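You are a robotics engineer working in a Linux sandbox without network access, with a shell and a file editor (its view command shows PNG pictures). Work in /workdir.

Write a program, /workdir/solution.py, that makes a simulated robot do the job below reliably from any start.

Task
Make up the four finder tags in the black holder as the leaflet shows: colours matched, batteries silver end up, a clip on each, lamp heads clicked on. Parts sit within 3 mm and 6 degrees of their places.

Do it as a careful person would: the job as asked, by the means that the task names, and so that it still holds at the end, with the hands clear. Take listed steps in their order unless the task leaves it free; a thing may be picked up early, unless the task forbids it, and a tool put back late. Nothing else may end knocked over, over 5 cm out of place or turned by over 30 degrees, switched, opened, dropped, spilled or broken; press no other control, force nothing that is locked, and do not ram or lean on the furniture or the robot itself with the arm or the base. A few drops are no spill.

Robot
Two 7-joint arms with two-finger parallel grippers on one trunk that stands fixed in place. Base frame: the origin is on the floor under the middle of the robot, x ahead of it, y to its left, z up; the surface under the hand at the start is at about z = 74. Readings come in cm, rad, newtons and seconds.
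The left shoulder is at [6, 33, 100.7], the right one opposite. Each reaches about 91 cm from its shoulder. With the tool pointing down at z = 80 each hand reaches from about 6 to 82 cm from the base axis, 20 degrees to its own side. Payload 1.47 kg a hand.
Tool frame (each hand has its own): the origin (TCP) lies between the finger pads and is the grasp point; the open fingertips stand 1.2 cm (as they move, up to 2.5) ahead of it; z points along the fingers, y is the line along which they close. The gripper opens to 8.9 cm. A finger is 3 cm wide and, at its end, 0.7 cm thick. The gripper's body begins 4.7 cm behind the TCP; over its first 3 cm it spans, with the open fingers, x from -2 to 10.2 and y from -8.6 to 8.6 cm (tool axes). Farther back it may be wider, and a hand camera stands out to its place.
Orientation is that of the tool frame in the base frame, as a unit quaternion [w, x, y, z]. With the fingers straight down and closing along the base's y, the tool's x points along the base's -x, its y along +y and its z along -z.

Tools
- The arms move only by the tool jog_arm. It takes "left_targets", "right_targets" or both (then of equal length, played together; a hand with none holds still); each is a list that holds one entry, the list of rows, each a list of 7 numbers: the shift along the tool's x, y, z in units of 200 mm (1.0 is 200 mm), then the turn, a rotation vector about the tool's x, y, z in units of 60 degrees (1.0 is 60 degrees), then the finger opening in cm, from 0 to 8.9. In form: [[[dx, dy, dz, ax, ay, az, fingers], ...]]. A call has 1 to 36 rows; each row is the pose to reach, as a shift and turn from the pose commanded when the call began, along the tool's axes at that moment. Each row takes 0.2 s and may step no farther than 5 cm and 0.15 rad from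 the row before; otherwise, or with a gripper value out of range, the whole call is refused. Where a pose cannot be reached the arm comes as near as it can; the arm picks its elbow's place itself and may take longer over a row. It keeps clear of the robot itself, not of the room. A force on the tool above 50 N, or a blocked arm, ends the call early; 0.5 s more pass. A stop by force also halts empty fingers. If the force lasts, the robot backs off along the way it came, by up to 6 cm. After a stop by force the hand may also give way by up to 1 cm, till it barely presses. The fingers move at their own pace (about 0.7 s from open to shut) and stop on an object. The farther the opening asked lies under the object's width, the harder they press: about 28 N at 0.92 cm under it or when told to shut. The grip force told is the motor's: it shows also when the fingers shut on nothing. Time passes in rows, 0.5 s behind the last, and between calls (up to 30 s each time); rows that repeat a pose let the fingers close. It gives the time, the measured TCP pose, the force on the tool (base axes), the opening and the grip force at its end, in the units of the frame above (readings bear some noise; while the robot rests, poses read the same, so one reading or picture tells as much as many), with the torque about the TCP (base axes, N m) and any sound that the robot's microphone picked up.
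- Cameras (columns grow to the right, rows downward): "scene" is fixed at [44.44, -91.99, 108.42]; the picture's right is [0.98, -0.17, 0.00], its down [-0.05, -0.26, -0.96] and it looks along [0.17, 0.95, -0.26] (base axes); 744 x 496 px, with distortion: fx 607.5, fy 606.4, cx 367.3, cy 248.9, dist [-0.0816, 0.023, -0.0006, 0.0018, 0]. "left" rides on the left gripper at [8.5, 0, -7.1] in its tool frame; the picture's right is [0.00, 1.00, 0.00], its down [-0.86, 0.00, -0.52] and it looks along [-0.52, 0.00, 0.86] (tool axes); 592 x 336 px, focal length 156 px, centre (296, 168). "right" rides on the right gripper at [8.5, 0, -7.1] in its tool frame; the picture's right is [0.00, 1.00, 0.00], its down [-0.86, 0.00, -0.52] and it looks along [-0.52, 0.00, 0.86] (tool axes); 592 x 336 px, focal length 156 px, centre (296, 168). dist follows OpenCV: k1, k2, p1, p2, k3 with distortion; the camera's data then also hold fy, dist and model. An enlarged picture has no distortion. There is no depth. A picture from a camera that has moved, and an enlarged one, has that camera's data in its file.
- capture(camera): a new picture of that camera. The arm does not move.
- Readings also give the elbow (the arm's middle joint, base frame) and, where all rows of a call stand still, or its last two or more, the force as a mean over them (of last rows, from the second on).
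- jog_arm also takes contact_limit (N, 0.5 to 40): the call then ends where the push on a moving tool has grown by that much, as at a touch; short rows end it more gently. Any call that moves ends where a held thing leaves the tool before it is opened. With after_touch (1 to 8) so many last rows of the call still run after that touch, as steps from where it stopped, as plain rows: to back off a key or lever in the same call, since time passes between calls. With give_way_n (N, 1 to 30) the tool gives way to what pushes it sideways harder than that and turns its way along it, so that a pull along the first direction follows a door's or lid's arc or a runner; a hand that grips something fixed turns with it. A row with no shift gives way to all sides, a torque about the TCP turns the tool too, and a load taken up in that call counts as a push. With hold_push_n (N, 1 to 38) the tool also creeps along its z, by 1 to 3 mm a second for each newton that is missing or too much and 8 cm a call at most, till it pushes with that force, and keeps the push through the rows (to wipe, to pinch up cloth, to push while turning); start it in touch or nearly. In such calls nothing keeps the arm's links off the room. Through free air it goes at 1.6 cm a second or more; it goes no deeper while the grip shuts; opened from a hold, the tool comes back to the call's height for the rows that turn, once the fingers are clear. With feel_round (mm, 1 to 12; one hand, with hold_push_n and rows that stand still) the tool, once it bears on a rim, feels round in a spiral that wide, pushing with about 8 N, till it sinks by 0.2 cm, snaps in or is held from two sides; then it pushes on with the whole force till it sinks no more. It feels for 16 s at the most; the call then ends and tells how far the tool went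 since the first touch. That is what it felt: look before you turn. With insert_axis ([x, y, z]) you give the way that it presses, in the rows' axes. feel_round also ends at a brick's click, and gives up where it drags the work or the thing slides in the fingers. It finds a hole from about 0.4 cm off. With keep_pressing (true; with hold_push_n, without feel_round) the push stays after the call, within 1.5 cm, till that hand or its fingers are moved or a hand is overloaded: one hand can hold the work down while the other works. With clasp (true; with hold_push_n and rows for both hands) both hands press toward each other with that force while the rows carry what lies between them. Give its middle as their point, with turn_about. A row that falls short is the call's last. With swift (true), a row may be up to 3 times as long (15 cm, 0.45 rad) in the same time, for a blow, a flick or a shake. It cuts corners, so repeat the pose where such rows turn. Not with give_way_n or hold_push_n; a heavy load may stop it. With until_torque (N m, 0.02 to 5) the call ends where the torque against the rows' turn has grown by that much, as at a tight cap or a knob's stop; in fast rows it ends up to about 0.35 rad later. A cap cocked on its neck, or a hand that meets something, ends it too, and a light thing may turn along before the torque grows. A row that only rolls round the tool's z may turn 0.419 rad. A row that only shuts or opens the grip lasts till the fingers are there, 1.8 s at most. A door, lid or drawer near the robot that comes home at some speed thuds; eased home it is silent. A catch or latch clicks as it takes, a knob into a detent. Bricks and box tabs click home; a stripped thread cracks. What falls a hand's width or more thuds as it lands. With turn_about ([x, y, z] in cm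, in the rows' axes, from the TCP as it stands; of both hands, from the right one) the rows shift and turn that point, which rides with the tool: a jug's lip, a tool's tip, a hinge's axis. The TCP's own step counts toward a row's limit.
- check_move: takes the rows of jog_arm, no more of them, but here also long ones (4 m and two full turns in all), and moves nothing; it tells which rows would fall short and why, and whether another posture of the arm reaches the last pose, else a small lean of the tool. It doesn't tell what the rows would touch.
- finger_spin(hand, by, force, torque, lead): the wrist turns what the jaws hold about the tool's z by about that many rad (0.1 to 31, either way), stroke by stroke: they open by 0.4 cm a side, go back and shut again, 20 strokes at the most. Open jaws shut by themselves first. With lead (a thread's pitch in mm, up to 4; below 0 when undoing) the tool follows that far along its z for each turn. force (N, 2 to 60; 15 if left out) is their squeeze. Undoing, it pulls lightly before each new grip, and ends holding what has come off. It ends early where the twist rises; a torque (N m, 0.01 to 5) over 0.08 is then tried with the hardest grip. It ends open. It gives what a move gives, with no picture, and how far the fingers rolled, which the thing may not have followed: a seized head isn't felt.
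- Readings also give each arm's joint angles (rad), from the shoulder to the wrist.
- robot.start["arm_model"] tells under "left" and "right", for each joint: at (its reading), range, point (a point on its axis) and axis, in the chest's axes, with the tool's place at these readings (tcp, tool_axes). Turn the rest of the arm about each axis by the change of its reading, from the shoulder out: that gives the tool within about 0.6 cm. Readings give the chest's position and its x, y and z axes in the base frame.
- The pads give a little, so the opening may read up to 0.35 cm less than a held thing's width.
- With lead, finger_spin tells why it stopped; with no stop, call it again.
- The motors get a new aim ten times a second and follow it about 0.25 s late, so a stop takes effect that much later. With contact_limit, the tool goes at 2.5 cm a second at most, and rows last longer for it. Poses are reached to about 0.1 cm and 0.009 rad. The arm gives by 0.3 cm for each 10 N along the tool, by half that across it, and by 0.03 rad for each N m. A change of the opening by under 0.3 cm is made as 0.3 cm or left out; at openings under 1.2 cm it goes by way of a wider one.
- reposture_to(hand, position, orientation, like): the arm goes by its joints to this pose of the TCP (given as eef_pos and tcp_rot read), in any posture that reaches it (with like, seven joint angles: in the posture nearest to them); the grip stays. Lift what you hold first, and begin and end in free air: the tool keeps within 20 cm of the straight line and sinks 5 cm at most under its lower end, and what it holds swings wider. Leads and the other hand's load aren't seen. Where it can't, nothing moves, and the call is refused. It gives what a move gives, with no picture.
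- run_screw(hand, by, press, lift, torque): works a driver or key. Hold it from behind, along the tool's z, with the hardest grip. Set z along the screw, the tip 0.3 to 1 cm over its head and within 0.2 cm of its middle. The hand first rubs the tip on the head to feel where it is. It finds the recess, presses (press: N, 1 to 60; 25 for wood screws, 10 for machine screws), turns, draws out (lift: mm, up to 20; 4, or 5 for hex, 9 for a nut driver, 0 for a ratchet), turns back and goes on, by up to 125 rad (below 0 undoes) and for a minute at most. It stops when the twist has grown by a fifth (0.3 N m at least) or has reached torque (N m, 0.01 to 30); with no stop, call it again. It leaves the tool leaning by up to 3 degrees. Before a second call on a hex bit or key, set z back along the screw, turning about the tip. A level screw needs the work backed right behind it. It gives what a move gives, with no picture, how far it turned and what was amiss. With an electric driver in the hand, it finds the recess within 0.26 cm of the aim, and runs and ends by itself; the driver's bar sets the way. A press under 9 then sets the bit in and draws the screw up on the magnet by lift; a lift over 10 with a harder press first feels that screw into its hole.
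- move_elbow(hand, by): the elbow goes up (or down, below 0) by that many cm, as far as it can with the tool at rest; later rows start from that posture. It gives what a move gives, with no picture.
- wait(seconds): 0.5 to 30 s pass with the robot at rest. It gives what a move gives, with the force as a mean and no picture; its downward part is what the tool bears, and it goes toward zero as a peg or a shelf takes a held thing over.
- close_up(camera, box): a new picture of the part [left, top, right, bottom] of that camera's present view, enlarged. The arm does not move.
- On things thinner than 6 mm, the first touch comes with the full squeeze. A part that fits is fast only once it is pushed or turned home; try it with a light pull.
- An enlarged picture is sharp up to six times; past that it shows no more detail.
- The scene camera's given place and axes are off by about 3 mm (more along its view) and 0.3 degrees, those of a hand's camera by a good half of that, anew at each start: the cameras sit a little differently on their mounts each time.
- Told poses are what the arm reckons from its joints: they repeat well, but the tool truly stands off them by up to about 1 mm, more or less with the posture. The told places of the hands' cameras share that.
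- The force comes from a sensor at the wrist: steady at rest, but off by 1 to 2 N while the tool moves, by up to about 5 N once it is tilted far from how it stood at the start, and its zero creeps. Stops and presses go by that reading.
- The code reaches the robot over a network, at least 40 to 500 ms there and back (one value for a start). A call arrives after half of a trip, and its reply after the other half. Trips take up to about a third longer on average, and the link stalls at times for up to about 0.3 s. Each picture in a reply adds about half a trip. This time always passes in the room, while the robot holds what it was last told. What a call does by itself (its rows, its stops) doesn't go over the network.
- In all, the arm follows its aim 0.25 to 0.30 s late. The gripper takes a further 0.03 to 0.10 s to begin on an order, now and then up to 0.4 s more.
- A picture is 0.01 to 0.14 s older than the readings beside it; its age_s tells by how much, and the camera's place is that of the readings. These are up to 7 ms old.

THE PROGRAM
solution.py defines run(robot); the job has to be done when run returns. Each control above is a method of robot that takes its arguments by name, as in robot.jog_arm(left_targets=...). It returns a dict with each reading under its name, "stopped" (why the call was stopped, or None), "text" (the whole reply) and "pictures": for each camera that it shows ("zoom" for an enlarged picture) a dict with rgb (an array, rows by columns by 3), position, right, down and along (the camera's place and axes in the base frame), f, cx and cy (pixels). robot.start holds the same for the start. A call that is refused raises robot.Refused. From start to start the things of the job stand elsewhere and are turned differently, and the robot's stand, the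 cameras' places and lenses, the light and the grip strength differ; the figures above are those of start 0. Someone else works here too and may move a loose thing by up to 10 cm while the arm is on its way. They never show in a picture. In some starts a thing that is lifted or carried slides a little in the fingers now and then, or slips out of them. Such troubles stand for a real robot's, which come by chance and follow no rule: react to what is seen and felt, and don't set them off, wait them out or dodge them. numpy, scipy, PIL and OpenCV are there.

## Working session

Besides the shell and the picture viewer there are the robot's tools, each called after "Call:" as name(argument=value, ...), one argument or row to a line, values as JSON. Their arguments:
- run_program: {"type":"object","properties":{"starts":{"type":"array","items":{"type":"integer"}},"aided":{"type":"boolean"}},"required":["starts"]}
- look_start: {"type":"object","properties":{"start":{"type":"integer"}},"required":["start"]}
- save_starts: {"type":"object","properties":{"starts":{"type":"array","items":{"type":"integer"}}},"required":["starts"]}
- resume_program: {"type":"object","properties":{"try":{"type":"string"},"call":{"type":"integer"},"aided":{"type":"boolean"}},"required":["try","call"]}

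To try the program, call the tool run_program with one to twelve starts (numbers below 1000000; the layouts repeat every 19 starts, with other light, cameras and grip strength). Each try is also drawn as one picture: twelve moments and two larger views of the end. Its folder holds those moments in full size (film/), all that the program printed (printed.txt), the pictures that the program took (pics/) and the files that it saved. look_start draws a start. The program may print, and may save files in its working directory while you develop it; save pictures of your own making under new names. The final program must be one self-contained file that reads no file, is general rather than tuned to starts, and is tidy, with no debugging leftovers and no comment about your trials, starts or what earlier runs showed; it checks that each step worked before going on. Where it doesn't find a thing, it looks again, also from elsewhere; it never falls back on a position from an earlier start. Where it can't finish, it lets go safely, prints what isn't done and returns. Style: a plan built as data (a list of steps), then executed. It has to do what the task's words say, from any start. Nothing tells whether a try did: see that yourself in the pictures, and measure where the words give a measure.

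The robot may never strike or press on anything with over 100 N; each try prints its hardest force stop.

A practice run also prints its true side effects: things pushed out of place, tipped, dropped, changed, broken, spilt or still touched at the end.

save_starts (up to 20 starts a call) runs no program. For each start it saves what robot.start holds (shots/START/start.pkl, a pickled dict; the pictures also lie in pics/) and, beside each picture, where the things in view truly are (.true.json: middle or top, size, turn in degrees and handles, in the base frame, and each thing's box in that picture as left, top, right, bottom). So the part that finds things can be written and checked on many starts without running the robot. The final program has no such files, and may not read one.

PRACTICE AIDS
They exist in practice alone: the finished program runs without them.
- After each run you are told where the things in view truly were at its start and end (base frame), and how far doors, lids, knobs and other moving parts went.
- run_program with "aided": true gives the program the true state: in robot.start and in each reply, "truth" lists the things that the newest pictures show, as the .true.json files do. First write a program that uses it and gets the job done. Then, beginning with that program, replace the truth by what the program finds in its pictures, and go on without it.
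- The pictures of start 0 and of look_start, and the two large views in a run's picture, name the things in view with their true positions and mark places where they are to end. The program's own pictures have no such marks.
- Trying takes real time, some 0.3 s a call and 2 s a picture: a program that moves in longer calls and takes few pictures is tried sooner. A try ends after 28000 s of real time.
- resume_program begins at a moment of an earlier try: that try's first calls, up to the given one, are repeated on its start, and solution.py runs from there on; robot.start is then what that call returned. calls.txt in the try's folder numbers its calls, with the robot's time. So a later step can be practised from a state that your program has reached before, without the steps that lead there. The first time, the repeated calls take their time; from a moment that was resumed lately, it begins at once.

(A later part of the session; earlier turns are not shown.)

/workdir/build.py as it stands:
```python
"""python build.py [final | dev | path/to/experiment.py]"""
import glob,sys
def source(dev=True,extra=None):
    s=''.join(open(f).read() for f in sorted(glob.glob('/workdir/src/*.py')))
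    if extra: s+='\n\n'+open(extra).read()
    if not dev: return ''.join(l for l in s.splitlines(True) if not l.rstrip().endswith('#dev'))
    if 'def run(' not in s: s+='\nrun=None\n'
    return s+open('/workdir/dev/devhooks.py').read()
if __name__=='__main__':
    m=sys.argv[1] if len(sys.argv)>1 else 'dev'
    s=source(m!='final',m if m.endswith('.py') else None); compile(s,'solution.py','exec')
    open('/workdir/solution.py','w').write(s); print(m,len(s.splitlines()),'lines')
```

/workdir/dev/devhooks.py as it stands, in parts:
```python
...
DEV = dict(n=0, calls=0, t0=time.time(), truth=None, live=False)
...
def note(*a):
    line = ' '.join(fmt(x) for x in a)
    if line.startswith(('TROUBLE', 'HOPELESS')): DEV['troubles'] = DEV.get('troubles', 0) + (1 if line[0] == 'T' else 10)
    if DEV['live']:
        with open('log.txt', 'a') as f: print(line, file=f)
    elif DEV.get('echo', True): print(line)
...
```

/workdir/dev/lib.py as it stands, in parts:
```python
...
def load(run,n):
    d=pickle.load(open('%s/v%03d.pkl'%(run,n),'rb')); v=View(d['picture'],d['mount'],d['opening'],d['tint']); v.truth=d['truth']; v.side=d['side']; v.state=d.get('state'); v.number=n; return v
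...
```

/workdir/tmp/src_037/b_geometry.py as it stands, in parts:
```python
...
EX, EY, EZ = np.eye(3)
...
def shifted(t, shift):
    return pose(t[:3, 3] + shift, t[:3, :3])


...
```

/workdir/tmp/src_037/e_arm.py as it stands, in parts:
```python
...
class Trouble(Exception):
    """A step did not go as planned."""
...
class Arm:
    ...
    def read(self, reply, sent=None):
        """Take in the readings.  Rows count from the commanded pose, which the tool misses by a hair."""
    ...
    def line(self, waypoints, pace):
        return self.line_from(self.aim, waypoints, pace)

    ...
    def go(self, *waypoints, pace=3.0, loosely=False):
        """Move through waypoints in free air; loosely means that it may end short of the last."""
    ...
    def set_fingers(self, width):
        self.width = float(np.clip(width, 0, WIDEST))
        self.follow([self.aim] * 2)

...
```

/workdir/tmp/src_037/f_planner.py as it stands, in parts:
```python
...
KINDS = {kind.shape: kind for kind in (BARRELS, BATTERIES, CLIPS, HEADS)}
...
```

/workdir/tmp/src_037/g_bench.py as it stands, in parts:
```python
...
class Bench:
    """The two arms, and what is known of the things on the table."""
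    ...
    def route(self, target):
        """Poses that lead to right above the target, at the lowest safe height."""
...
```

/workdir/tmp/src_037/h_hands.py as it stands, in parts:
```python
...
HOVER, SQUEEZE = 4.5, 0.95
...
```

Call:
run_program(
  starts=[160,161,162,163,164,165,166,167,168,169,170,171],
  aided=false,
)

```text
start 160: the program ran to its end; ended at 890 s after 517 calls; force stops 0; side effects: none; picture: runs/037_start160/film.png
truly, at the start (base frame, cm): tag barrel middle [65.5, 23.0, 77.2], turned -23.0 degrees; battery middle [51.1, 18.3, 76.7], turned -90.0 degrees; parcel clip middle [61.1, 16.3, 74.4], turned 153.0 degrees; tag barrel middle [48.8, -5.4, 77.2], turned 175.0 degrees; battery middle [51.1, 13.1, 76.7], turned -90.0 degrees; parcel clip middle [41.7, -20.8, 74.4], turned 136.0 degrees; tag barrel middle [56.2, 8.7, 77.2], turned -77.0 degrees; battery middle [51.1, 7.9, 76.7], turned -90.0 degrees; parcel clip middle [41.6, 2.7, 74.4], turned 177.0 degrees; tag barrel middle [40.7, 12.0, 77.2], turned -153.0 degrees; battery middle [51.1, 2.7, 76.7], turned -90.0 degrees; parcel clip middle [51.8, -32.2, 74.4], turned -40.0 degrees; lamp head middle [57.5, -16.0, 75.3], turned 49.0 degrees; lamp head middle [58.3, -32.6, 75.3], turned 98.0 degrees; lamp head middle [42.9, -30.6, 75.3], turned 129.0 degrees; lamp head middle [64.2, -29.6, 75.3], turned -53.0 degrees
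truly, at the end (base frame, cm): tag barrel middle [62.1, 5.3, 77.8], turned -24.0 degrees; parcel clip middle [62.0, 5.3, 78.7], turned -91.0 degrees; tag barrel middle [62.1, -0.8, 77.8], turned 175.0 degrees; parcel clip middle [62.0, -7.0, 78.7], turned -89.0 degrees; tag barrel middle [62.2, -7.1, 77.8], turned -77.0 degrees; parcel clip middle [62.0, -0.8, 78.7], turned -89.0 degrees; tag barrel middle [62.1, -13.2, 77.8], turned 175.0 degrees; parcel clip middle [62.0, -13.2, 78.7], turned -89.0 degrees; lamp head middle [62.1, 5.3, 82.5], turned 110.0 degrees; lamp head middle [62.2, -0.8, 82.6], turned 165.0 degrees; lamp head middle [62.2, -7.1, 82.5], turned -90.0 degrees; lamp head middle [62.1, -13.2, 82.5], turned -115.0 degrees; white plug middle [38.6, 43.0, 74.5], turned -180.0 degrees; yellow plug middle [46.8, 47.7, 74.6], turned -180.0 degrees; green plug middle [42.7, 33.6, 74.5], turned -180.0 degrees; red plug middle [55.0, 46.8, 74.6], turned -180.0 degrees
All four tags are made up.

start 161: the program ran to its end; ended at 1077 s after 526 calls; force stops 0; side effects: none; picture: runs/037_start161/film.png
truly, at the start (base frame, cm): tag barrel middle [49.7, 4.5, 77.2], turned 86.0 degrees; battery middle [51.1, 23.3, 76.7], turned -90.0 degrees; parcel clip middle [56.2, 13.4, 74.4], turned 102.0 degrees; tag barrel middle [67.8, 18.0, 77.2], turned -160.0 degrees; battery middle [51.1, 18.1, 76.7], turned -90.0 degrees; parcel clip middle [57.8, -11.0, 74.4], turned 24.0 degrees; tag barrel middle [43.9, -9.8, 77.2], turned -88.0 degrees; battery middle [51.1, 12.9, 76.7], turned -90.0 degrees; parcel clip middle [39.6, -1.9, 74.4], turned -46.0 degrees; tag barrel middle [54.8, 32.3, 77.2], turned -29.0 degrees;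 battery middle [51.1, 7.7, 76.7], turned -90.0 degrees; parcel clip middle [59.0, 8.1, 75.8], turned -42.0 degrees; lamp head middle [42.7, -16.4, 75.3], turned -163.0 degrees; lamp head middle [62.2, -20.2, 75.3], turned -121.0 degrees; lamp head middle [42.9, 11.2, 75.3], turned -158.0 degrees; lamp head middle [55.1, 0.4, 75.3], turned -100.0 degrees
truly, at the end (base frame, cm): tag barrel middle [62.1, 10.3, 77.8], turned -154.0 degrees; parcel clip middle [62.0, -2.1, 78.7], turned -90.0 degrees; tag barrel middle [62.1, 4.1, 77.8], turned -161.0 degrees; parcel clip middle [62.0, -8.3, 78.7], turned -89.0 degrees; tag barrel middle [62.1, -2.1, 77.8], turned -87.0 degrees; parcel clip middle [62.0, 10.3, 78.7], turned -91.0 degrees; tag barrel middle [62.2, -8.3, 77.8], turned -29.0 degrees; parcel clip middle [62.0, 4.2, 78.7], turned -90.0 degrees; lamp head middle [62.1, 10.3, 82.5], turned 75.0 degrees; lamp head middle [62.1, 4.2, 82.6], turned 164.0 degrees; lamp head middle [62.1, -2.1, 82.5], turned -148.0 degrees; lamp head middle [62.2, -8.3, 82.6], turned -162.0 degrees; steel roller middle [55.7, -45.0, 76.4], turned 0.0 degrees; green plug middle [42.7, 38.6, 74.5], turned -180.0 degrees
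there is no way to take a clip for the blue tag; trying again
All four tags are made up.

start 162: the program ran to its end; ended at 987 s after 513 calls; force stops 0; side effects: none; picture: runs/037_start162/film.png
truly, at the start (base frame, cm): tag barrel middle [42.7, 25.4, 77.2], turned -136.0 degrees; battery middle [51.1, 18.3, 76.7], turned -90.0 degrees; parcel clip middle [59.7, -16.2, 75.2], turned -63.0 degrees; tag barrel middle [39.8, 6.6, 77.2], turned 121.0 degrees; battery middle [51.1, 13.1, 76.7], turned -90.0 degrees; parcel clip middle [40.0, -11.7, 74.4], turned -26.0 degrees; tag barrel middle [58.1, 19.4, 77.2], turned 155.0 degrees; battery middle [51.1, 7.9, 76.7], turned -90.0 degrees; parcel clip middle [41.7, -18.2, 74.4], turned 60.0 degrees; tag barrel middle [47.1, 11.4, 77.2], turned 132.0 degrees; battery middle [51.1, 2.7, 76.7], turned -90.0 degrees; parcel clip middle [61.3, -28.0, 74.4], turned 82.0 degrees; lamp head middle [42.6, -4.1, 75.3], turned 49.0 degrees; lamp head middle [49.9, -5.6, 75.3], turned -46.0 degrees; lamp head middle [34.7, -3.4, 75.3], turned -143.0 degrees; lamp head middle [68.7, -25.1, 75.3], turned -135.0 degrees
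truly, at the end (base frame, cm): tag barrel middle [62.1, 5.3, 77.8], turned -135.0 degrees; parcel clip middle [62.0, -13.3, 78.7], turned -90.0 degrees; tag barrel middle [62.1, -0.9, 77.8], turned 120.0 degrees; battery middle [62.2, -0.9, 79.6], turned -87.0 degrees; parcel clip middle [62.0, 5.4, 78.7], turned -91.0 degrees; tag barrel middle [62.1, -7.1, 77.8], turned 154.0 degrees; parcel clip middle [62.0, -0.9, 78.7], turned -91.0 degrees; tag barrel middle [62.1, -13.3, 77.8], turned 120.0 degrees; parcel clip middle [62.0, -7.1, 78.7], turned -91.0 degrees; lamp head middle [62.1, 5.3, 82.5], turned 149.0 degrees; lamp head middle [62.1, -0.9, 82.5], turned -165.0 degrees; lamp head middle [62.1, -7.1, 82.5], turned -149.0 degrees; lamp head middle [62.1, -13.3, 82.5], turned 150.0 degrees; white plug middle [38.6, 43.0, 74.5], turned -180.0 degrees; yellow plug middle [46.8, 47.7, 74.6], turned -180.0 degrees; tag leaflet middle [77.3, 6.0, 87.3], turned -78.0 degrees
All four tags are made up.

start 163: the program ran to its end; ended at 1047 s after 549 calls; force stops 0; side effects: none; picture: runs/037_start163/film.png
truly, at the start (base frame, cm): tag barrel middle [39.1, 19.5, 77.2], turned -77.0 degrees; battery middle [46.1, 18.3, 76.7], turned -90.0 degrees; parcel clip middle [53.9, -11.8, 75.8], turned -73.0 degrees; tag barrel middle [31.9, -5.8, 77.2], turned -112.0 degrees; battery middle [46.1, 13.1, 76.7], turned -90.0 degrees; parcel clip middle [35.8, -21.4, 74.4], turned 46.0 degrees; tag barrel middle [43.7, 25.1, 77.2], turned -95.0 degrees; battery middle [46.1, 7.9, 76.7], turned -90.0 degrees; parcel clip middle [51.3, 7.4, 74.4], turned -175.0 degrees; tag barrel middle [34.3, 0.6, 77.2], turned 15.0 degrees; battery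 middle [46.1, 2.7, 76.7], turned -90.0 degrees; parcel clip middle [63.1, -29.9, 74.4], turned -69.0 degrees; lamp head middle [46.2, -31.0, 75.3], turned 65.0 degrees; lamp head middle [41.3, 5.8, 75.3], turned 137.0 degrees; lamp head middle [49.6, -24.4, 75.3], turned -90.0 degrees; lamp head middle [46.1, -4.5, 75.3], turned 170.0 degrees
truly, at the end (base frame, cm): tag barrel middle [57.1, 5.3, 77.8], turned -77.0 degrees; parcel clip middle [57.0, 5.3, 78.7], turned -91.0 degrees; tag barrel middle [57.1, -0.8, 77.8], turned -112.0 degrees; parcel clip middle [57.0, -7.1, 78.7], turned -88.0 degrees; tag barrel middle [57.1, -7.1, 77.8], turned -94.0 degrees; parcel clip middle [57.0, -13.3, 78.7], turned -89.0 degrees; tag barrel middle [57.1, -13.3, 77.8], turned 31.0 degrees; parcel clip middle [57.0, -0.9, 78.7], turned -88.0 degrees; lamp head middle [57.1, 5.3, 82.5], turned 135.0 degrees; lamp head middle [57.1, -0.8, 82.5], turned 103.0 degrees; lamp head middle [57.1, -7.1, 82.5], turned 176.0 degrees; lamp head middle [57.1, -13.3, 82.5], turned -60.0 degrees; white plug middle [33.6, 43.0, 74.5], turned -180.0 degrees; yellow plug middle [41.8, 47.7, 74.6], turned -180.0 degrees; green plug middle [37.7, 33.6, 74.5], turned -180.0 degrees; red plug middle [50.0, 46.8, 74.6], turned -180.0 degrees
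All four tags are made up.

start 164: the program ran to its end; ended at 840 s after 479 calls; force stops 0; side effects: none; picture: runs/037_start164/film.png
truly, at the start (base frame, cm): tag barrel middle [42.1, 25.8, 77.2], turned 83.0 degrees; battery middle [46.1, 13.3, 76.7], turned -90.0 degrees; parcel clip middle [49.8, -9.5, 74.4], turned -109.0 degrees; tag barrel middle [41.5, -5.3, 77.2], turned -7.0 degrees; battery middle [46.1, 8.1, 76.7], turned -90.0 degrees; parcel clip middle [39.2, -33.8, 74.4], turned -88.0 degrees; tag barrel middle [50.3, -14.7, 77.2], turned 122.0 degrees; battery middle [46.1, 2.9, 76.7], turned -90.0 degrees; parcel clip middle [51.7, -28.0, 74.4], turned 143.0 degrees; tag barrel middle [41.7, 20.3, 77.2], turned 59.0 degrees; battery middle [46.1, -2.3, 76.7], turned -90.0 degrees; parcel clip middle [58.2, -29.6, 74.4], turned -5.0 degrees; lamp head middle [34.3, -19.6, 75.3], turned -129.0 degrees; lamp head middle [33.6, -25.9, 75.3], turned 93.0 degrees; lamp head middle [34.0, 0.7, 75.3], turned -40.0 degrees; lamp head middle [39.7, -13.5, 75.3], turned 154.0 degrees
truly, at the end (base frame, cm): tag barrel middle [57.1, 0.3, 77.8], turned 83.0 degrees; parcel clip middle [57.0, 0.3, 78.7], turned -89.0 degrees; tag barrel middle [57.1, -5.9, 77.8], turned -7.0 degrees; parcel clip middle [57.0, -18.3, 78.7], turned -89.0 degrees; tag barrel middle [57.1, -12.1, 77.8], turned 122.0 degrees; parcel clip middle [57.0, -12.1, 78.7], turned -91.0 degrees; tag barrel middle [57.1, -18.3, 77.8], turned 74.0 degrees; battery middle [57.1, -18.3, 79.6], turned -105.0 degrees; parcel clip middle [57.0, -5.9, 78.7], turned -89.0 degrees; lamp head middle [57.1, 0.3, 82.5], turned -150.0 degrees; lamp head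 middle [57.1, -5.9, 82.5], turned -134.0 degrees; lamp head middle [57.1, -12.1, 82.5], turned -149.0 degrees; lamp head middle [57.1, -18.3, 82.5], turned -164.0 degrees; white plug middle [33.6, 38.0, 74.5], turned -180.0 degrees; yellow plug middle [41.8, 42.7, 74.6], turned -180.0 degrees; red plug middle [50.0, 41.8, 74.6], turned -180.0 degrees
All four tags are made up.

start 165: the program ran to its end; ended at 911 s after 530 calls; force stops 0; side effects: none; picture: runs/037_start165/film.png
truly, at the start (base frame, cm): tag barrel middle [46.8, 45.6, 77.2], turned -162.0 degrees; battery middle [51.1, 28.3, 76.7], turned -90.0 degrees; parcel clip middle [35.6, 24.0, 74.4], turned 35.0 degrees; tag barrel middle [64.0, 29.0, 77.2], turned -164.0 degrees; battery middle [51.1, 23.1, 76.7], turned -90.0 degrees; parcel clip middle [58.2, 27.2, 74.4], turned 61.0 degrees; tag barrel middle [54.1, 38.6, 77.2], turned 95.0 degrees; battery middle [51.1, 17.9, 76.7], turned -90.0 degrees; parcel clip middle [41.9, -0.1, 74.4], turned -7.0 degrees; tag barrel middle [42.9, 17.2, 77.2], turned -76.0 degrees; battery middle [51.1, 12.7, 76.7], turned -90.0 degrees; parcel clip middle [54.6, 6.4, 74.4], turned 170.0 degrees; lamp head middle [56.2, -10.5, 75.3], turned -136.0 degrees; lamp head middle [48.5, 5.5, 75.3], turned -173.0 degrees; lamp head middle [49.7, -19.8, 75.3], turned 160.0 degrees; lamp head middle [39.6, -12.2, 75.3], turned 160.0 degrees
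truly, at the end (base frame, cm): tag barrel middle [62.1, 9.1, 77.8], turned -163.0 degrees; parcel clip middle [62.0, -3.3, 78.7], turned -91.0 degrees; tag barrel middle [62.1, 2.8, 77.8], turned 103.0 degrees; tag barrel middle [62.1, -3.3, 77.8], turned -76.0 degrees; parcel clip middle [62.0, 2.8, 78.7], turned -90.0 degrees; lamp head middle [62.1, 2.8, 82.5], turned -160.0 degrees; lamp head middle [62.1, -3.3, 82.5], turned -151.0 degrees; tag leaflet middle [81.1, 8.3, 87.3], turned -79.0 degrees; green plug middle [42.7, 43.6, 74.5], turned 180.0 degrees
the left arm was stopped: stopped in row 6 (left hand): the held thing left the tool; the commanded ; trying again
All four tags are made up.

start 166: the program ran to its end; ended at 845 s after 479 calls; force stops 0; side effects: none; picture: runs/037_start166/film.png
truly, at the start (base frame, cm): tag barrel middle [37.0, -5.4, 77.2], turned 113.0 degrees; battery middle [46.1, 8.3, 76.7], turned -90.0 degrees; parcel clip middle [40.1, -32.2, 74.4], turned -106.0 degrees; tag barrel middle [52.0, 13.0, 77.2], turned 6.0 degrees; battery middle [46.1, 3.1, 76.7], turned -90.0 degrees; parcel clip middle [56.6, 5.2, 74.4], turned 56.0 degrees; tag barrel middle [46.3, 16.3, 77.2], turned -117.0 degrees; battery middle [46.1, -2.1, 76.7], turned -90.0 degrees; parcel clip middle [42.6, -13.6, 74.4], turned 18.0 degrees; tag barrel middle [37.3, 4.1, 77.2], turned -171.0 degrees; battery middle [46.1, -7.3, 76.7], turned -90.0 degrees; parcel clip middle [31.9, -37.7, 74.4], turned 10.0 degrees; lamp head middle [49.8, -7.1, 75.3], turned 79.0 degrees; lamp head middle [36.2, -15.3, 75.3], turned -32.0 degrees; lamp head middle [37.6, -26.8, 75.3], turned -173.0 degrees; lamp head middle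 [49.2, -14.3, 75.3], turned -72.0 degrees
truly, at the end (base frame, cm): tag barrel middle [57.1, -4.7, 77.8], turned 113.0 degrees; parcel clip middle [57.0, -17.1, 78.7], turned -91.0 degrees; tag barrel middle [57.1, -10.9, 77.8], turned 6.0 degrees; parcel clip middle [57.0, -4.6, 78.7], turned -89.0 degrees; tag barrel middle [57.1, -17.1, 77.8], turned -117.0 degrees; parcel clip middle [57.0, -10.8, 78.7], turned -91.0 degrees; tag barrel middle [57.1, -23.3, 77.8], turned -171.0 degrees; parcel clip middle [56.9, -23.4, 78.7], turned -90.0 degrees; lamp head middle [57.1, -4.7, 82.5], turned 109.0 degrees; lamp head middle [57.1, -10.9, 82.6], turned -63.0 degrees; lamp head middle [57.1, -17.1, 82.5], turned -165.0 degrees; lamp head middle [57.1, -23.3, 82.6], turned -179.0 degrees; steel roller middle [50.8, -60.0, 76.4], turned 0.0 degrees; brake roller middle [56.5, -60.0, 76.4], turned 0.0 degrees; tag leaflet middle [77.2, -3.4, 87.3], turned -101.0 degrees; green plug middle [37.7, 23.6, 74.5], turned -180.0 degrees
All four tags are made up.

start 167: the program ran to its end; ended at 1001 s after 521 calls; force stops 0; side effects: none; picture: runs/037_start167/film.png
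truly, at the start (base frame, cm): tag barrel middle [40.8, -8.2, 77.2], turned 69.0 degrees; battery middle [46.1, 8.3, 76.7], turned -90.0 degrees; parcel clip middle [32.8, -28.1, 74.4], turned 147.0 degrees; tag barrel middle [38.8, 11.0, 77.2], turned 180.0 degrees; battery middle [46.1, 3.1, 76.7], turned -90.0 degrees; parcel clip middle [54.3, -33.8, 74.4], turned -109.0 degrees; tag barrel middle [45.2, 18.7, 77.2], turned -167.0 degrees; battery middle [46.1, -2.1, 76.7], turned -90.0 degrees; parcel clip middle [39.7, -40.7, 74.4], turned 3.0 degrees; tag barrel middle [65.0, 11.1, 77.2], turned -40.0 degrees; battery middle [46.1, -7.3, 76.7], turned -90.0 degrees; parcel clip middle [34.5, -21.2, 74.4], turned 75.0 degrees; lamp head middle [32.6, -34.4, 75.3], turned 8.0 degrees; lamp head middle [51.5, -17.0, 75.3], turned -17.0 degrees; lamp head middle [34.5, -13.3, 75.3], turned 175.0 degrees; lamp head middle [42.3, -15.3, 75.3], turned -91.0 degrees
truly, at the end (base frame, cm): tag barrel middle [57.1, -4.6, 77.8], turned 69.0 degrees; parcel clip middle [57.0, -17.1, 78.7], turned -89.0 degrees; tag barrel middle [57.1, -10.9, 77.8], turned 179.0 degrees; battery middle [57.1, -10.9, 79.6], turned -81.0 degrees; parcel clip middle [56.9, -10.9, 78.7], turned -89.0 degrees; tag barrel middle [57.1, -17.1, 77.8], turned -166.0 degrees; parcel clip middle [57.0, -23.3, 78.7], turned -91.0 degrees; tag barrel middle [57.1, -23.3, 77.8], turned -70.0 degrees; parcel clip middle [57.0, -4.6, 78.7], turned -89.0 degrees; lamp head middle [57.1, -4.6, 82.5], turned 120.0 degrees; lamp head middle [57.1, -10.9, 82.6], turned 155.0 degrees; lamp head middle [57.1, -17.1, 82.6], turned -165.0 degrees; lamp head middle [57.1, -23.3, 82.5], turned 179.0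 degrees; tag leaflet middle [80.9, -16.3, 87.3], turned -108.0 degrees; white plug middle [33.6, 33.0, 74.5], turned -180.0 degrees; yellow plug middle [41.8, 37.7, 74.6], turned -180.0 degrees
All four tags are made up.

start 168: the program ran to its end; ended at 904 s after 499 calls; force stops 0; side effects: none; picture: runs/037_start168/film.png
truly, at the start (base frame, cm): tag barrel middle [38.5, 14.0, 77.2], turned 71.0 degrees; battery middle [46.1, 23.3, 76.7], turned -90.0 degrees; parcel clip middle [42.5, 19.4, 74.4], turned 3.0 degrees; tag barrel middle [54.3, 25.5, 77.2], turned 119.0 degrees; battery middle [46.1, 18.1, 76.7], turned -90.0 degrees; parcel clip middle [39.1, -16.7, 74.4], turned -60.0 degrees; tag barrel middle [49.1, 10.4, 77.2], turned -80.0 degrees; battery middle [46.1, 12.9, 76.7], turned -90.0 degrees; parcel clip middle [36.1, -7.8, 74.4], turned -61.0 degrees; tag barrel middle [49.6, 3.3, 77.2], turned -10.0 degrees; battery middle [46.1, 7.7, 76.7], turned -90.0 degrees; parcel clip middle [32.0, -23.5, 74.4], turned -83.0 degrees; lamp head middle [50.8, 18.3, 75.3], turned 29.0 degrees; lamp head middle [61.1, -22.2, 75.3], turned -60.0 degrees; lamp head middle [55.0, -18.4, 75.3], turned 103.0 degrees; lamp head middle [40.0, 3.7, 75.3], turned -100.0 degrees
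truly, at the end (base frame, cm): tag barrel middle [57.1, 10.3, 77.8], turned 72.0 degrees; parcel clip middle [57.0, -8.3, 78.7], turned -91.0 degrees; tag barrel middle [57.1, 4.1, 77.8], turned 120.0 degrees; parcel clip middle [57.0, 4.2, 78.7], turned -89.0 degrees; tag barrel middle [57.1, -2.0, 77.8], turned -80.0 degrees; parcel clip middle [57.0, 10.3, 78.7], turned -89.0 degrees; tag barrel middle [57.1, -8.3, 77.8], turned -11.0 degrees; parcel clip middle [57.0, -2.0, 78.7], turned -90.0 degrees; lamp head middle [57.1, 10.3, 82.5], turned 77.0 degrees; lamp head middle [57.1, 4.1, 82.5], turned 166.0 degrees; lamp head middle [57.1, -2.0, 82.5], turned -76.0 degrees; lamp head middle [57.1, -8.3, 82.5], turned -149.0 degrees; steel roller middle [50.7, -45.0, 76.4], turned 0.0 degrees; tag leaflet middle [73.6, 6.9, 87.3], turned -88.0 degrees; brake roller middle [56.5, -45.0, 76.4], turned 0.0 degrees; green plug middle [37.7, 38.6, 74.5], turned -180.0 degrees
All four tags are made up.

start 169: the program ran to its end; ended at 962 s after 523 calls; force stops 0; side effects: none; picture: runs/037_start169/film.png
truly, at the start (base frame, cm): tag barrel middle [47.5, -13.3, 77.2], turned -178.0 degrees; battery middle [46.1, 8.3, 76.7], turned -90.0 degrees; parcel clip middle [38.3, -36.8, 74.4], turned 94.0 degrees; tag barrel middle [55.5, 14.1, 77.2], turned -121.0 degrees; battery middle [46.1, 3.1, 76.7], turned -90.0 degrees; parcel clip middle [47.7, -39.1, 74.6], turned -162.0 degrees; tag barrel middle [37.1, -5.6, 77.2], turned -87.0 degrees; battery middle [46.1, -2.1, 76.7], turned -90.0 degrees; parcel clip middle [50.7, -9.3, 75.2], turned -34.0 degrees; tag barrel middle [48.1, -17.6, 77.2], turned 41.0 degrees; battery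 middle [46.1, -7.3, 76.7], turned -90.0 degrees; parcel clip middle [37.6, -14.4, 74.4], turned -31.0 degrees; lamp head middle [33.4, -31.8, 75.3], turned -43.0 degrees; lamp head middle [31.3, -40.6, 75.3], turned -44.0 degrees; lamp head middle [35.6, 4.7, 75.3], turned 124.0 degrees; lamp head middle [41.6, -25.6, 75.3], turned 51.0 degrees
truly, at the end (base frame, cm): tag barrel middle [57.1, -4.6, 77.8], turned -178.0 degrees; battery middle [57.1, -4.6, 79.6], turned -72.0 degrees; parcel clip middle [57.0, -17.1, 78.7], turned -88.0 degrees; tag barrel middle [57.2, -10.9, 77.8], turned -121.0 degrees; battery middle [57.2, -10.9, 79.6], turned -79.0 degrees; parcel clip middle [57.0, -10.9, 78.7], turned -89.0 degrees; tag barrel middle [57.1, -17.1, 77.8], turned -87.0 degrees; battery middle [57.1, -17.1, 79.6], turned -94.0 degrees; parcel clip middle [57.0, -23.3, 78.7], turned -91.0 degrees; tag barrel middle [57.1, -23.3, 77.8], turned 36.0 degrees; battery middle [57.1, -23.3, 79.6], turned -73.0 degrees; parcel clip middle [57.0, -4.6, 78.7], turned -90.0 degrees; lamp head middle [57.1, -4.6, 82.5], turned 120.0 degrees; lamp head middle [57.2, -10.9, 82.5], turned 175.0 degrees; lamp head middle [57.1, -17.1, 82.5], turned -73.0 degrees; lamp head middle [57.1, -23.3, 82.5], turned -94.0 degrees
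All four tags are made up.

start 170: the program ran to its end; ended at 995 s after 534 calls; force stops 0; side effects: none; picture: runs/037_start170/film.png
truly, at the start (base frame, cm): tag barrel middle [42.2, 0.0, 77.2], turned 102.0 degrees; battery middle [56.1, 8.3, 76.7], turned -90.0 degrees; parcel clip middle [45.5, -18.6, 74.4], turned -178.0 degrees; tag barrel middle [73.7, 11.3, 77.2], turned -77.0 degrees; battery middle [56.1, 3.1, 76.7], turned -90.0 degrees; parcel clip middle [51.0, 5.3, 75.2], turned -169.0 degrees; tag barrel middle [42.8, -25.1, 77.2], turned -8.0 degrees; battery middle [56.1, -2.1, 76.7], turned -90.0 degrees; parcel clip middle [62.6, -35.0, 74.4], turned -55.0 degrees; tag barrel middle [64.7, 3.3, 77.2], turned -165.0 degrees; battery middle [56.1, -7.3, 76.7], turned -90.0 degrees; parcel clip middle [58.5, -15.5, 74.4], turned 176.0 degrees; lamp head middle [45.6, -6.8, 75.3], turned 146.0 degrees; lamp head middle [52.1, -13.4, 75.3], turned 73.0 degrees; lamp head middle [48.3, -31.3, 75.3], turned -80.0 degrees; lamp head middle [44.4, -39.6, 75.3], turned 121.0 degrees
truly, at the end (base frame, cm): tag barrel middle [67.1, -4.6, 77.8], turned 102.0 degrees; battery middle [67.1, -4.6, 79.6], turned -78.0 degrees; parcel clip middle [67.0, -10.9, 78.7], turned -90.0 degrees; tag barrel middle [67.2, -10.9, 77.8], turned -79.0 degrees; battery middle [67.1, -10.9, 79.6], turned -102.0 degrees; parcel clip middle [67.0, -23.3, 78.7], turned -90.0 degrees; tag barrel middle [67.1, -17.0, 77.8], turned -7.0 degrees; battery middle [67.1, -17.1, 79.6], turned -97.0 degrees; parcel clip middle [67.0, -17.1, 78.7], turned -89.0 degrees; tag barrel middle [67.2, -23.3, 77.8], turned -166.0 degrees; parcel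 clip middle [67.0, -4.6, 78.7], turned -90.0 degrees; lamp head middle [67.1, -4.6, 82.5], turned 136.0 degrees; lamp head middle [67.2, -10.9, 82.5], turned -90.0 degrees; lamp head middle [67.1, -17.0, 82.5], turned -121.0 degrees; lamp head middle [67.2, -23.3, 82.5], turned -89.0 degrees; tag leaflet middle [82.6, -21.2, 87.3], turned -97.0 degrees
the clip does not lie as it did; trying again
All four tags are made up.

start 171: the program ran to its end; ended at 1032 s after 515 calls; force stops 0; side effects: none; picture: runs/037_start171/film.png
truly, at the start (base frame, cm): tag barrel middle [53.3, 4.1, 77.2], turned -170.0 degrees; battery middle [61.1, 8.3, 76.7], turned -90.0 degrees; parcel clip middle [52.0, -15.2, 74.4], turned 47.0 degrees; tag barrel middle [57.3, -14.7, 77.2], turned 84.0 degrees; battery middle [61.1, 3.1, 76.7], turned -90.0 degrees; parcel clip middle [54.8, -38.1, 74.4], turned -170.0 degrees; tag barrel middle [52.2, -21.5, 77.2], turned 20.0 degrees; battery middle [61.1, -2.1, 76.7], turned -90.0 degrees; parcel clip middle [73.7, -34.4, 74.4], turned -156.0 degrees; tag barrel middle [68.9, 4.3, 77.2], turned -70.0 degrees; battery middle [61.1, -7.3, 76.7], turned -90.0 degrees; parcel clip middle [47.8, -20.2, 74.4], turned -129.0 degrees; lamp head middle [50.4, -7.2, 75.3], turned 26.0 degrees; lamp head middle [63.7, -16.3, 75.3], turned -120.0 degrees; lamp head middle [52.8, -27.7, 75.3], turned 33.0 degrees; lamp head middle [64.5, -10.3, 75.3], turned -158.0 degrees
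truly, at the end (base frame, cm): tag barrel middle [72.1, -4.6, 77.8], turned -139.0 degrees; battery middle [72.2, -4.6, 79.6], turned -107.0 degrees; parcel clip middle [72.0, -4.7, 78.7], turned -89.0 degrees; tag barrel middle [72.1, -10.9, 77.8], turned 83.0 degrees; battery middle [72.2, -10.8, 79.6], turned -101.0 degrees; parcel clip middle [72.1, -23.2, 78.7], turned -89.0 degrees; tag barrel middle [72.1, -17.0, 77.8], turned 31.0 degrees; battery middle [72.2, -17.1, 79.6], turned -86.0 degrees; parcel clip middle [72.0, -10.9, 78.7], turned -91.0 degrees; tag barrel middle [72.2, -23.3, 77.8], turned -71.0 degrees; battery middle [72.2, -23.3, 79.6], turned -101.0 degrees; parcel clip middle [72.0, -17.0, 78.7], turned -89.0 degrees; lamp head middle [72.1, -4.6, 82.5], turned 136.0 degrees; lamp head middle [72.1, -10.9, 82.5], turned -120.0 degrees; lamp head middle [72.1, -17.0, 82.5], turned -89.0 degrees; lamp head middle [72.2, -23.2, 82.6], turned -145.0 degrees
All four tags are made up.
```

```bash
cd /workdir && cat dev/checks.py && python dev/checks.py tmp/show.png 037_start165:62.1:15.3 037_start161:62.1:10.3
```

```text
"""contact sheet of the check pictures: python dev/checks.py out run:x:y0 ...  (x, y0 = red barrel)"""
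import sys,glob,json,numpy as np
from PIL import Image,ImageDraw
rows=[]
for a in sys.argv[2:]:
    run,x,y=a.split(':'); x=float(x); y=float(y)
    tags=[np.array([x-0.1,y-6.2*k,78.7]) for k in range(4)]
    hits=[[] for _ in tags]
    for f in sorted(glob.glob(f'runs/{run}/pics/*_zoom.json'),key=lambda f:int(f.split('/')[-1].split('_')[0])):
        j=json.load(open(f)); eye=np.array(j['position']); R=np.array([j['right'],j['down'],j['along']])
        for k,t in enumerate(tags):
            l=R@(t-eye); px=l[:2]/l[2]*j['f']+[j['cx'],j['cy']]
            if abs(np.linalg.norm(t-eye)-19.5)<0.45 and abs(px[0]-296)<45 and 100<px[1]<300: hits[k].append((f[:-4]+'png',px))
    rows.append((run,hits))
W,H=150,190
s=Image.new('RGB',(8*W,H*len(rows))); d=ImageDraw.Draw(s)
for r,(run,hits) in enumerate(rows):
    for k,h in enumerate(hits):
        for c,(f,px) in ((k,h[-2] if len(h)>1 else h[-1]),(4+k,h[-1])) if h else ():
            m=Image.open(f).convert('RGB').crop((int(px[0])-132,0,int(px[0])+132,336)).resize((W,H),Image.LANCZOS)
            s.paste(m,(c*W,r*H)); d.text((c*W+2,r*H+2),run[4:]+' '+f.split('/')[-1][:3],fill='magenta')
s.save(sys.argv[1])
```

View /workdir/tmp/show.png

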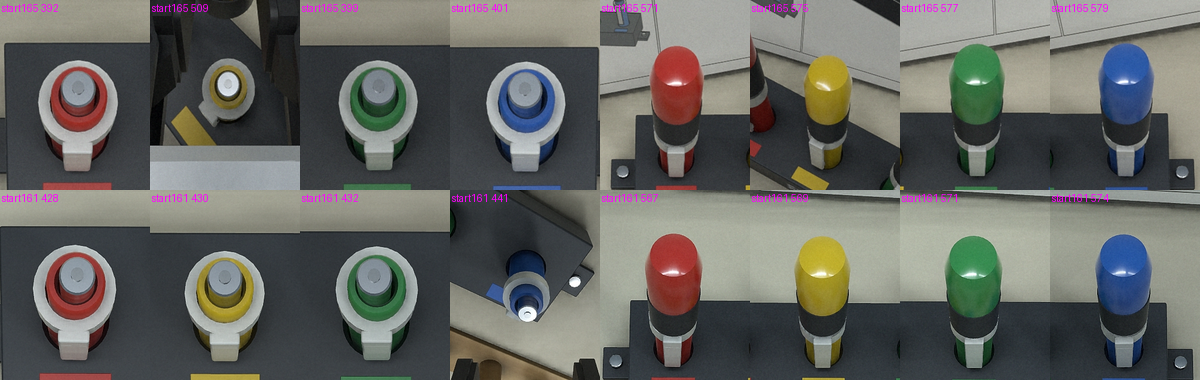

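View /workdir/runs/037_start165/film.png

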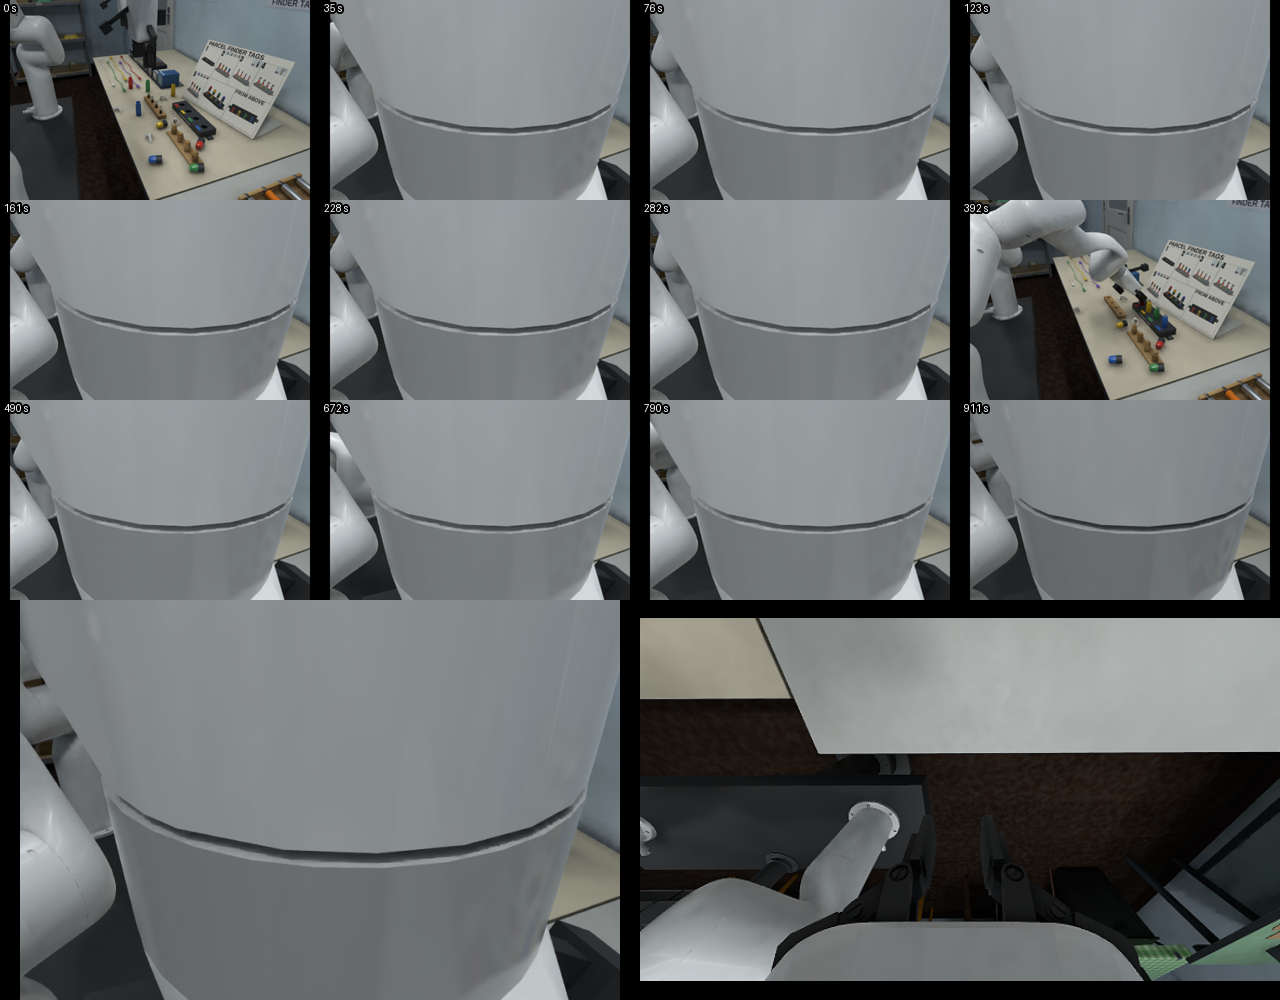

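```bash
cd /workdir && python - <<'E'
import glob,pickle,numpy as np
seen={}
for f in glob.glob('shots/*/start.pkl')+glob.glob('runs/*/start.pkl'):
    import re
    n=int(re.findall(r'(\d+)/start.pkl',f)[0])
    if n%19 in seen: continue
    s=pickle.load(open(f,'rb')); p=s['pictures'].get('scene')
    if p: seen[n%19]=(n,np.round(p['position'],0),np.round(p['along'],2))
for k in sorted(seen): print(k,*seen[k])
E
head -c 1500 runs/037_start165/calls.txt
```

```text
0 0 [ 44. -92. 108.] [ 0.17  0.95 -0.26]
1 1 [ 48.  84. 106.] [ 0.12 -0.97 -0.21]
2 2 [ -5. 110. 124.] [ 0.47 -0.83 -0.28]
3 3 [   4. -124.  121.] [ 0.37  0.88 -0.28]
4 4 [ 24.  71. 118.] [ 0.26 -0.9  -0.35]
5 5 [ -4. 106. 121.] [ 0.43 -0.86 -0.28]
6 6 [ 41. -82. 106.] [ 0.03  0.98 -0.21]
7 7 [ 17. -72. 112.] [ 0.45  0.85 -0.29]
8 8 [  24. -113.  137.] [ 0.19  0.89 -0.42]
9 9 [  9.  76. 108.] [ 0.43 -0.87 -0.23]
10 10 [  39. -118.  124.] [ 0.06  0.95 -0.31]
11 11 [ 28. -90. 106.] [ 0.16  0.96 -0.21]
12 12 [ 17. -82. 111.] [ 0.32  0.9  -0.31]
13 13 [ 20. -65. 107.] [ 0.34  0.9  -0.28]
14 14 [ -22. -107.  126.] [ 0.56  0.75 -0.33]
15 15 [ 37. 102. 136.] [ 0.06 -0.91 -0.4 ]
16 16 [  3. -72. 113.] [ 0.51  0.8  -0.31]
17 17 [ 46. -97. 113.] [-0.1   0.95 -0.3 ]
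18 18 [ 15. 100. 109.] [ 0.29 -0.94 -0.16]
1 4.9 s reposture_to
2 7.5 s reposture_to
3 11.0 s reposture_to
4 12.6 s jog_arm
5 13.7 s jog_arm
6 13.8 s close_up
7 14.0 s close_up
8 15.8 s jog_arm
9 15.9 s close_up
10 16.2 s capture
11 18.1 s jog_arm
12 18.3 s close_up
13 18.5 s capture
14 20.9 s jog_arm
15 21.0 s close_up
16 24.1 s jog_arm
17 24.2 s close_up
18 24.4 s capture
19 26.8 s jog_arm
20 26.9 s close_up
21 30.1 s reposture_to
22 32.2 s jog_arm
23 32.3 s close_up
24 34.7 s jog_arm
25 34.9 s close_up
26 35.1 s capture
27 57.2 s reposture_to
28 59.2 s jog_arm
29 59.3 s capture
30 59.6 s close_up
31 60.8 s jog_arm
32 63.7 s jog_arm
33 63.8 s close_up
34 65.2 s jog_arm
35 65.3 s close_up
36 70.3 s jog_arm
37 70.4 s close_up
38 72.3 s close_up
39 74.8 s jog_arm
40 76.3 s jog_arm
41 76.4 s close_up
42 78.6 s jog_arm
43 84.9 s jog_arm
44 86.6 s jog_arm
45 88.5 s jog_arm
46 88.6 s close_up
47 94.0 s jog_arm
48 94.1 s capture
49 94.5 s close_up
50 95.7 s jog_arm
51 98.6 s jog_arm
52 98.7 s close_up
53 100.1 s jog_arm
54 100.2 s close_up
55 104.6 s jog_arm
56 104.7 s close_up
57 106.6 s close_up
58 109.4 s jog_arm
59 110.6 s jog_arm
60 110.8 s close_up
61 112.6 s jog_arm
62 113.5 s jog_arm
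63 114.3 s jog_arm
64 115.2 s jog_arm
65 116.1 s jog_arm
66 117.0 s jog_arm
67 123.0 s jog_arm
68 125.1 s jog_arm
69 127.0 s jog_arm
70 127.1 s close_up
71 132.2 s jog_arm
72 132.3 s capture
73 132.7 s close_up
74 133.9 s jog_arm
75 136.8 s jog_arm
76 136.9 s close_up
77 138.3 s jog_arm
78 138.4 s close_up
79 143.7 s jog_arm
80 143.8 s 
```

```bash
cd /workdir && cat > dev/exp_drop.py <<'E'
def dropping_travel(job, target, loosely=False):
    """Let one part of each kind go early in its first carry."""
    if 'rng' not in DEV:
        DEV['rng'] = np.random.default_rng(int(abs(job.robot.start['left_eef_pos'][0] * 100 + job.robot.start['right_eef_pos'][1] * 1000)))
        DEV['count'] = {shape: int(DEV['rng'].integers(0, 4)) for shape in KINDS}
    if job.load and not job.load.part.tag and not DEV.get('carried'):
        DEV['carried'] = True
        shape = job.load.part.shape; DEV['count'][shape] -= 1
        if DEV['count'][shape] == -1:
            arm = job.arm; k = int(DEV['rng'].integers(1, 6))
            poses = arm.line([*job.route(target), target], 2.5)[:k + 3]
            rows = arm.rows(poses)
            for row in rows[0][k:]: row[6] = job.load.width + 0.6
            arm.read(job.robot.jog_arm(**{arm.side + '_targets': rows}), poses[-1])
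            arm.go(shifted(arm.tool, 4 * EZ), loosely=True)
            arm.set_fingers(job.load.width - SQUEEZE)
            note('DROP', job.load.part.name, k, poses[min(k + 1, len(poses) - 1)])
            DEV['troubles'] = DEV.get('troubles', 0) - 2
            raise Trouble('dropped on purpose: ' + job.load.part.name)
    if not job.load: DEV['carried'] = False
    return _travel(job, target, loosely)
_travel = Bench.travel
Bench.travel = dropping_travel
E
python build.py dev/exp_drop.py; df -h . | tail -1; du -sh runs
```

```text
dev/exp_drop.py 2585 lines
/dev/vda        252G   24G   58G  29% /
22G	runs
```

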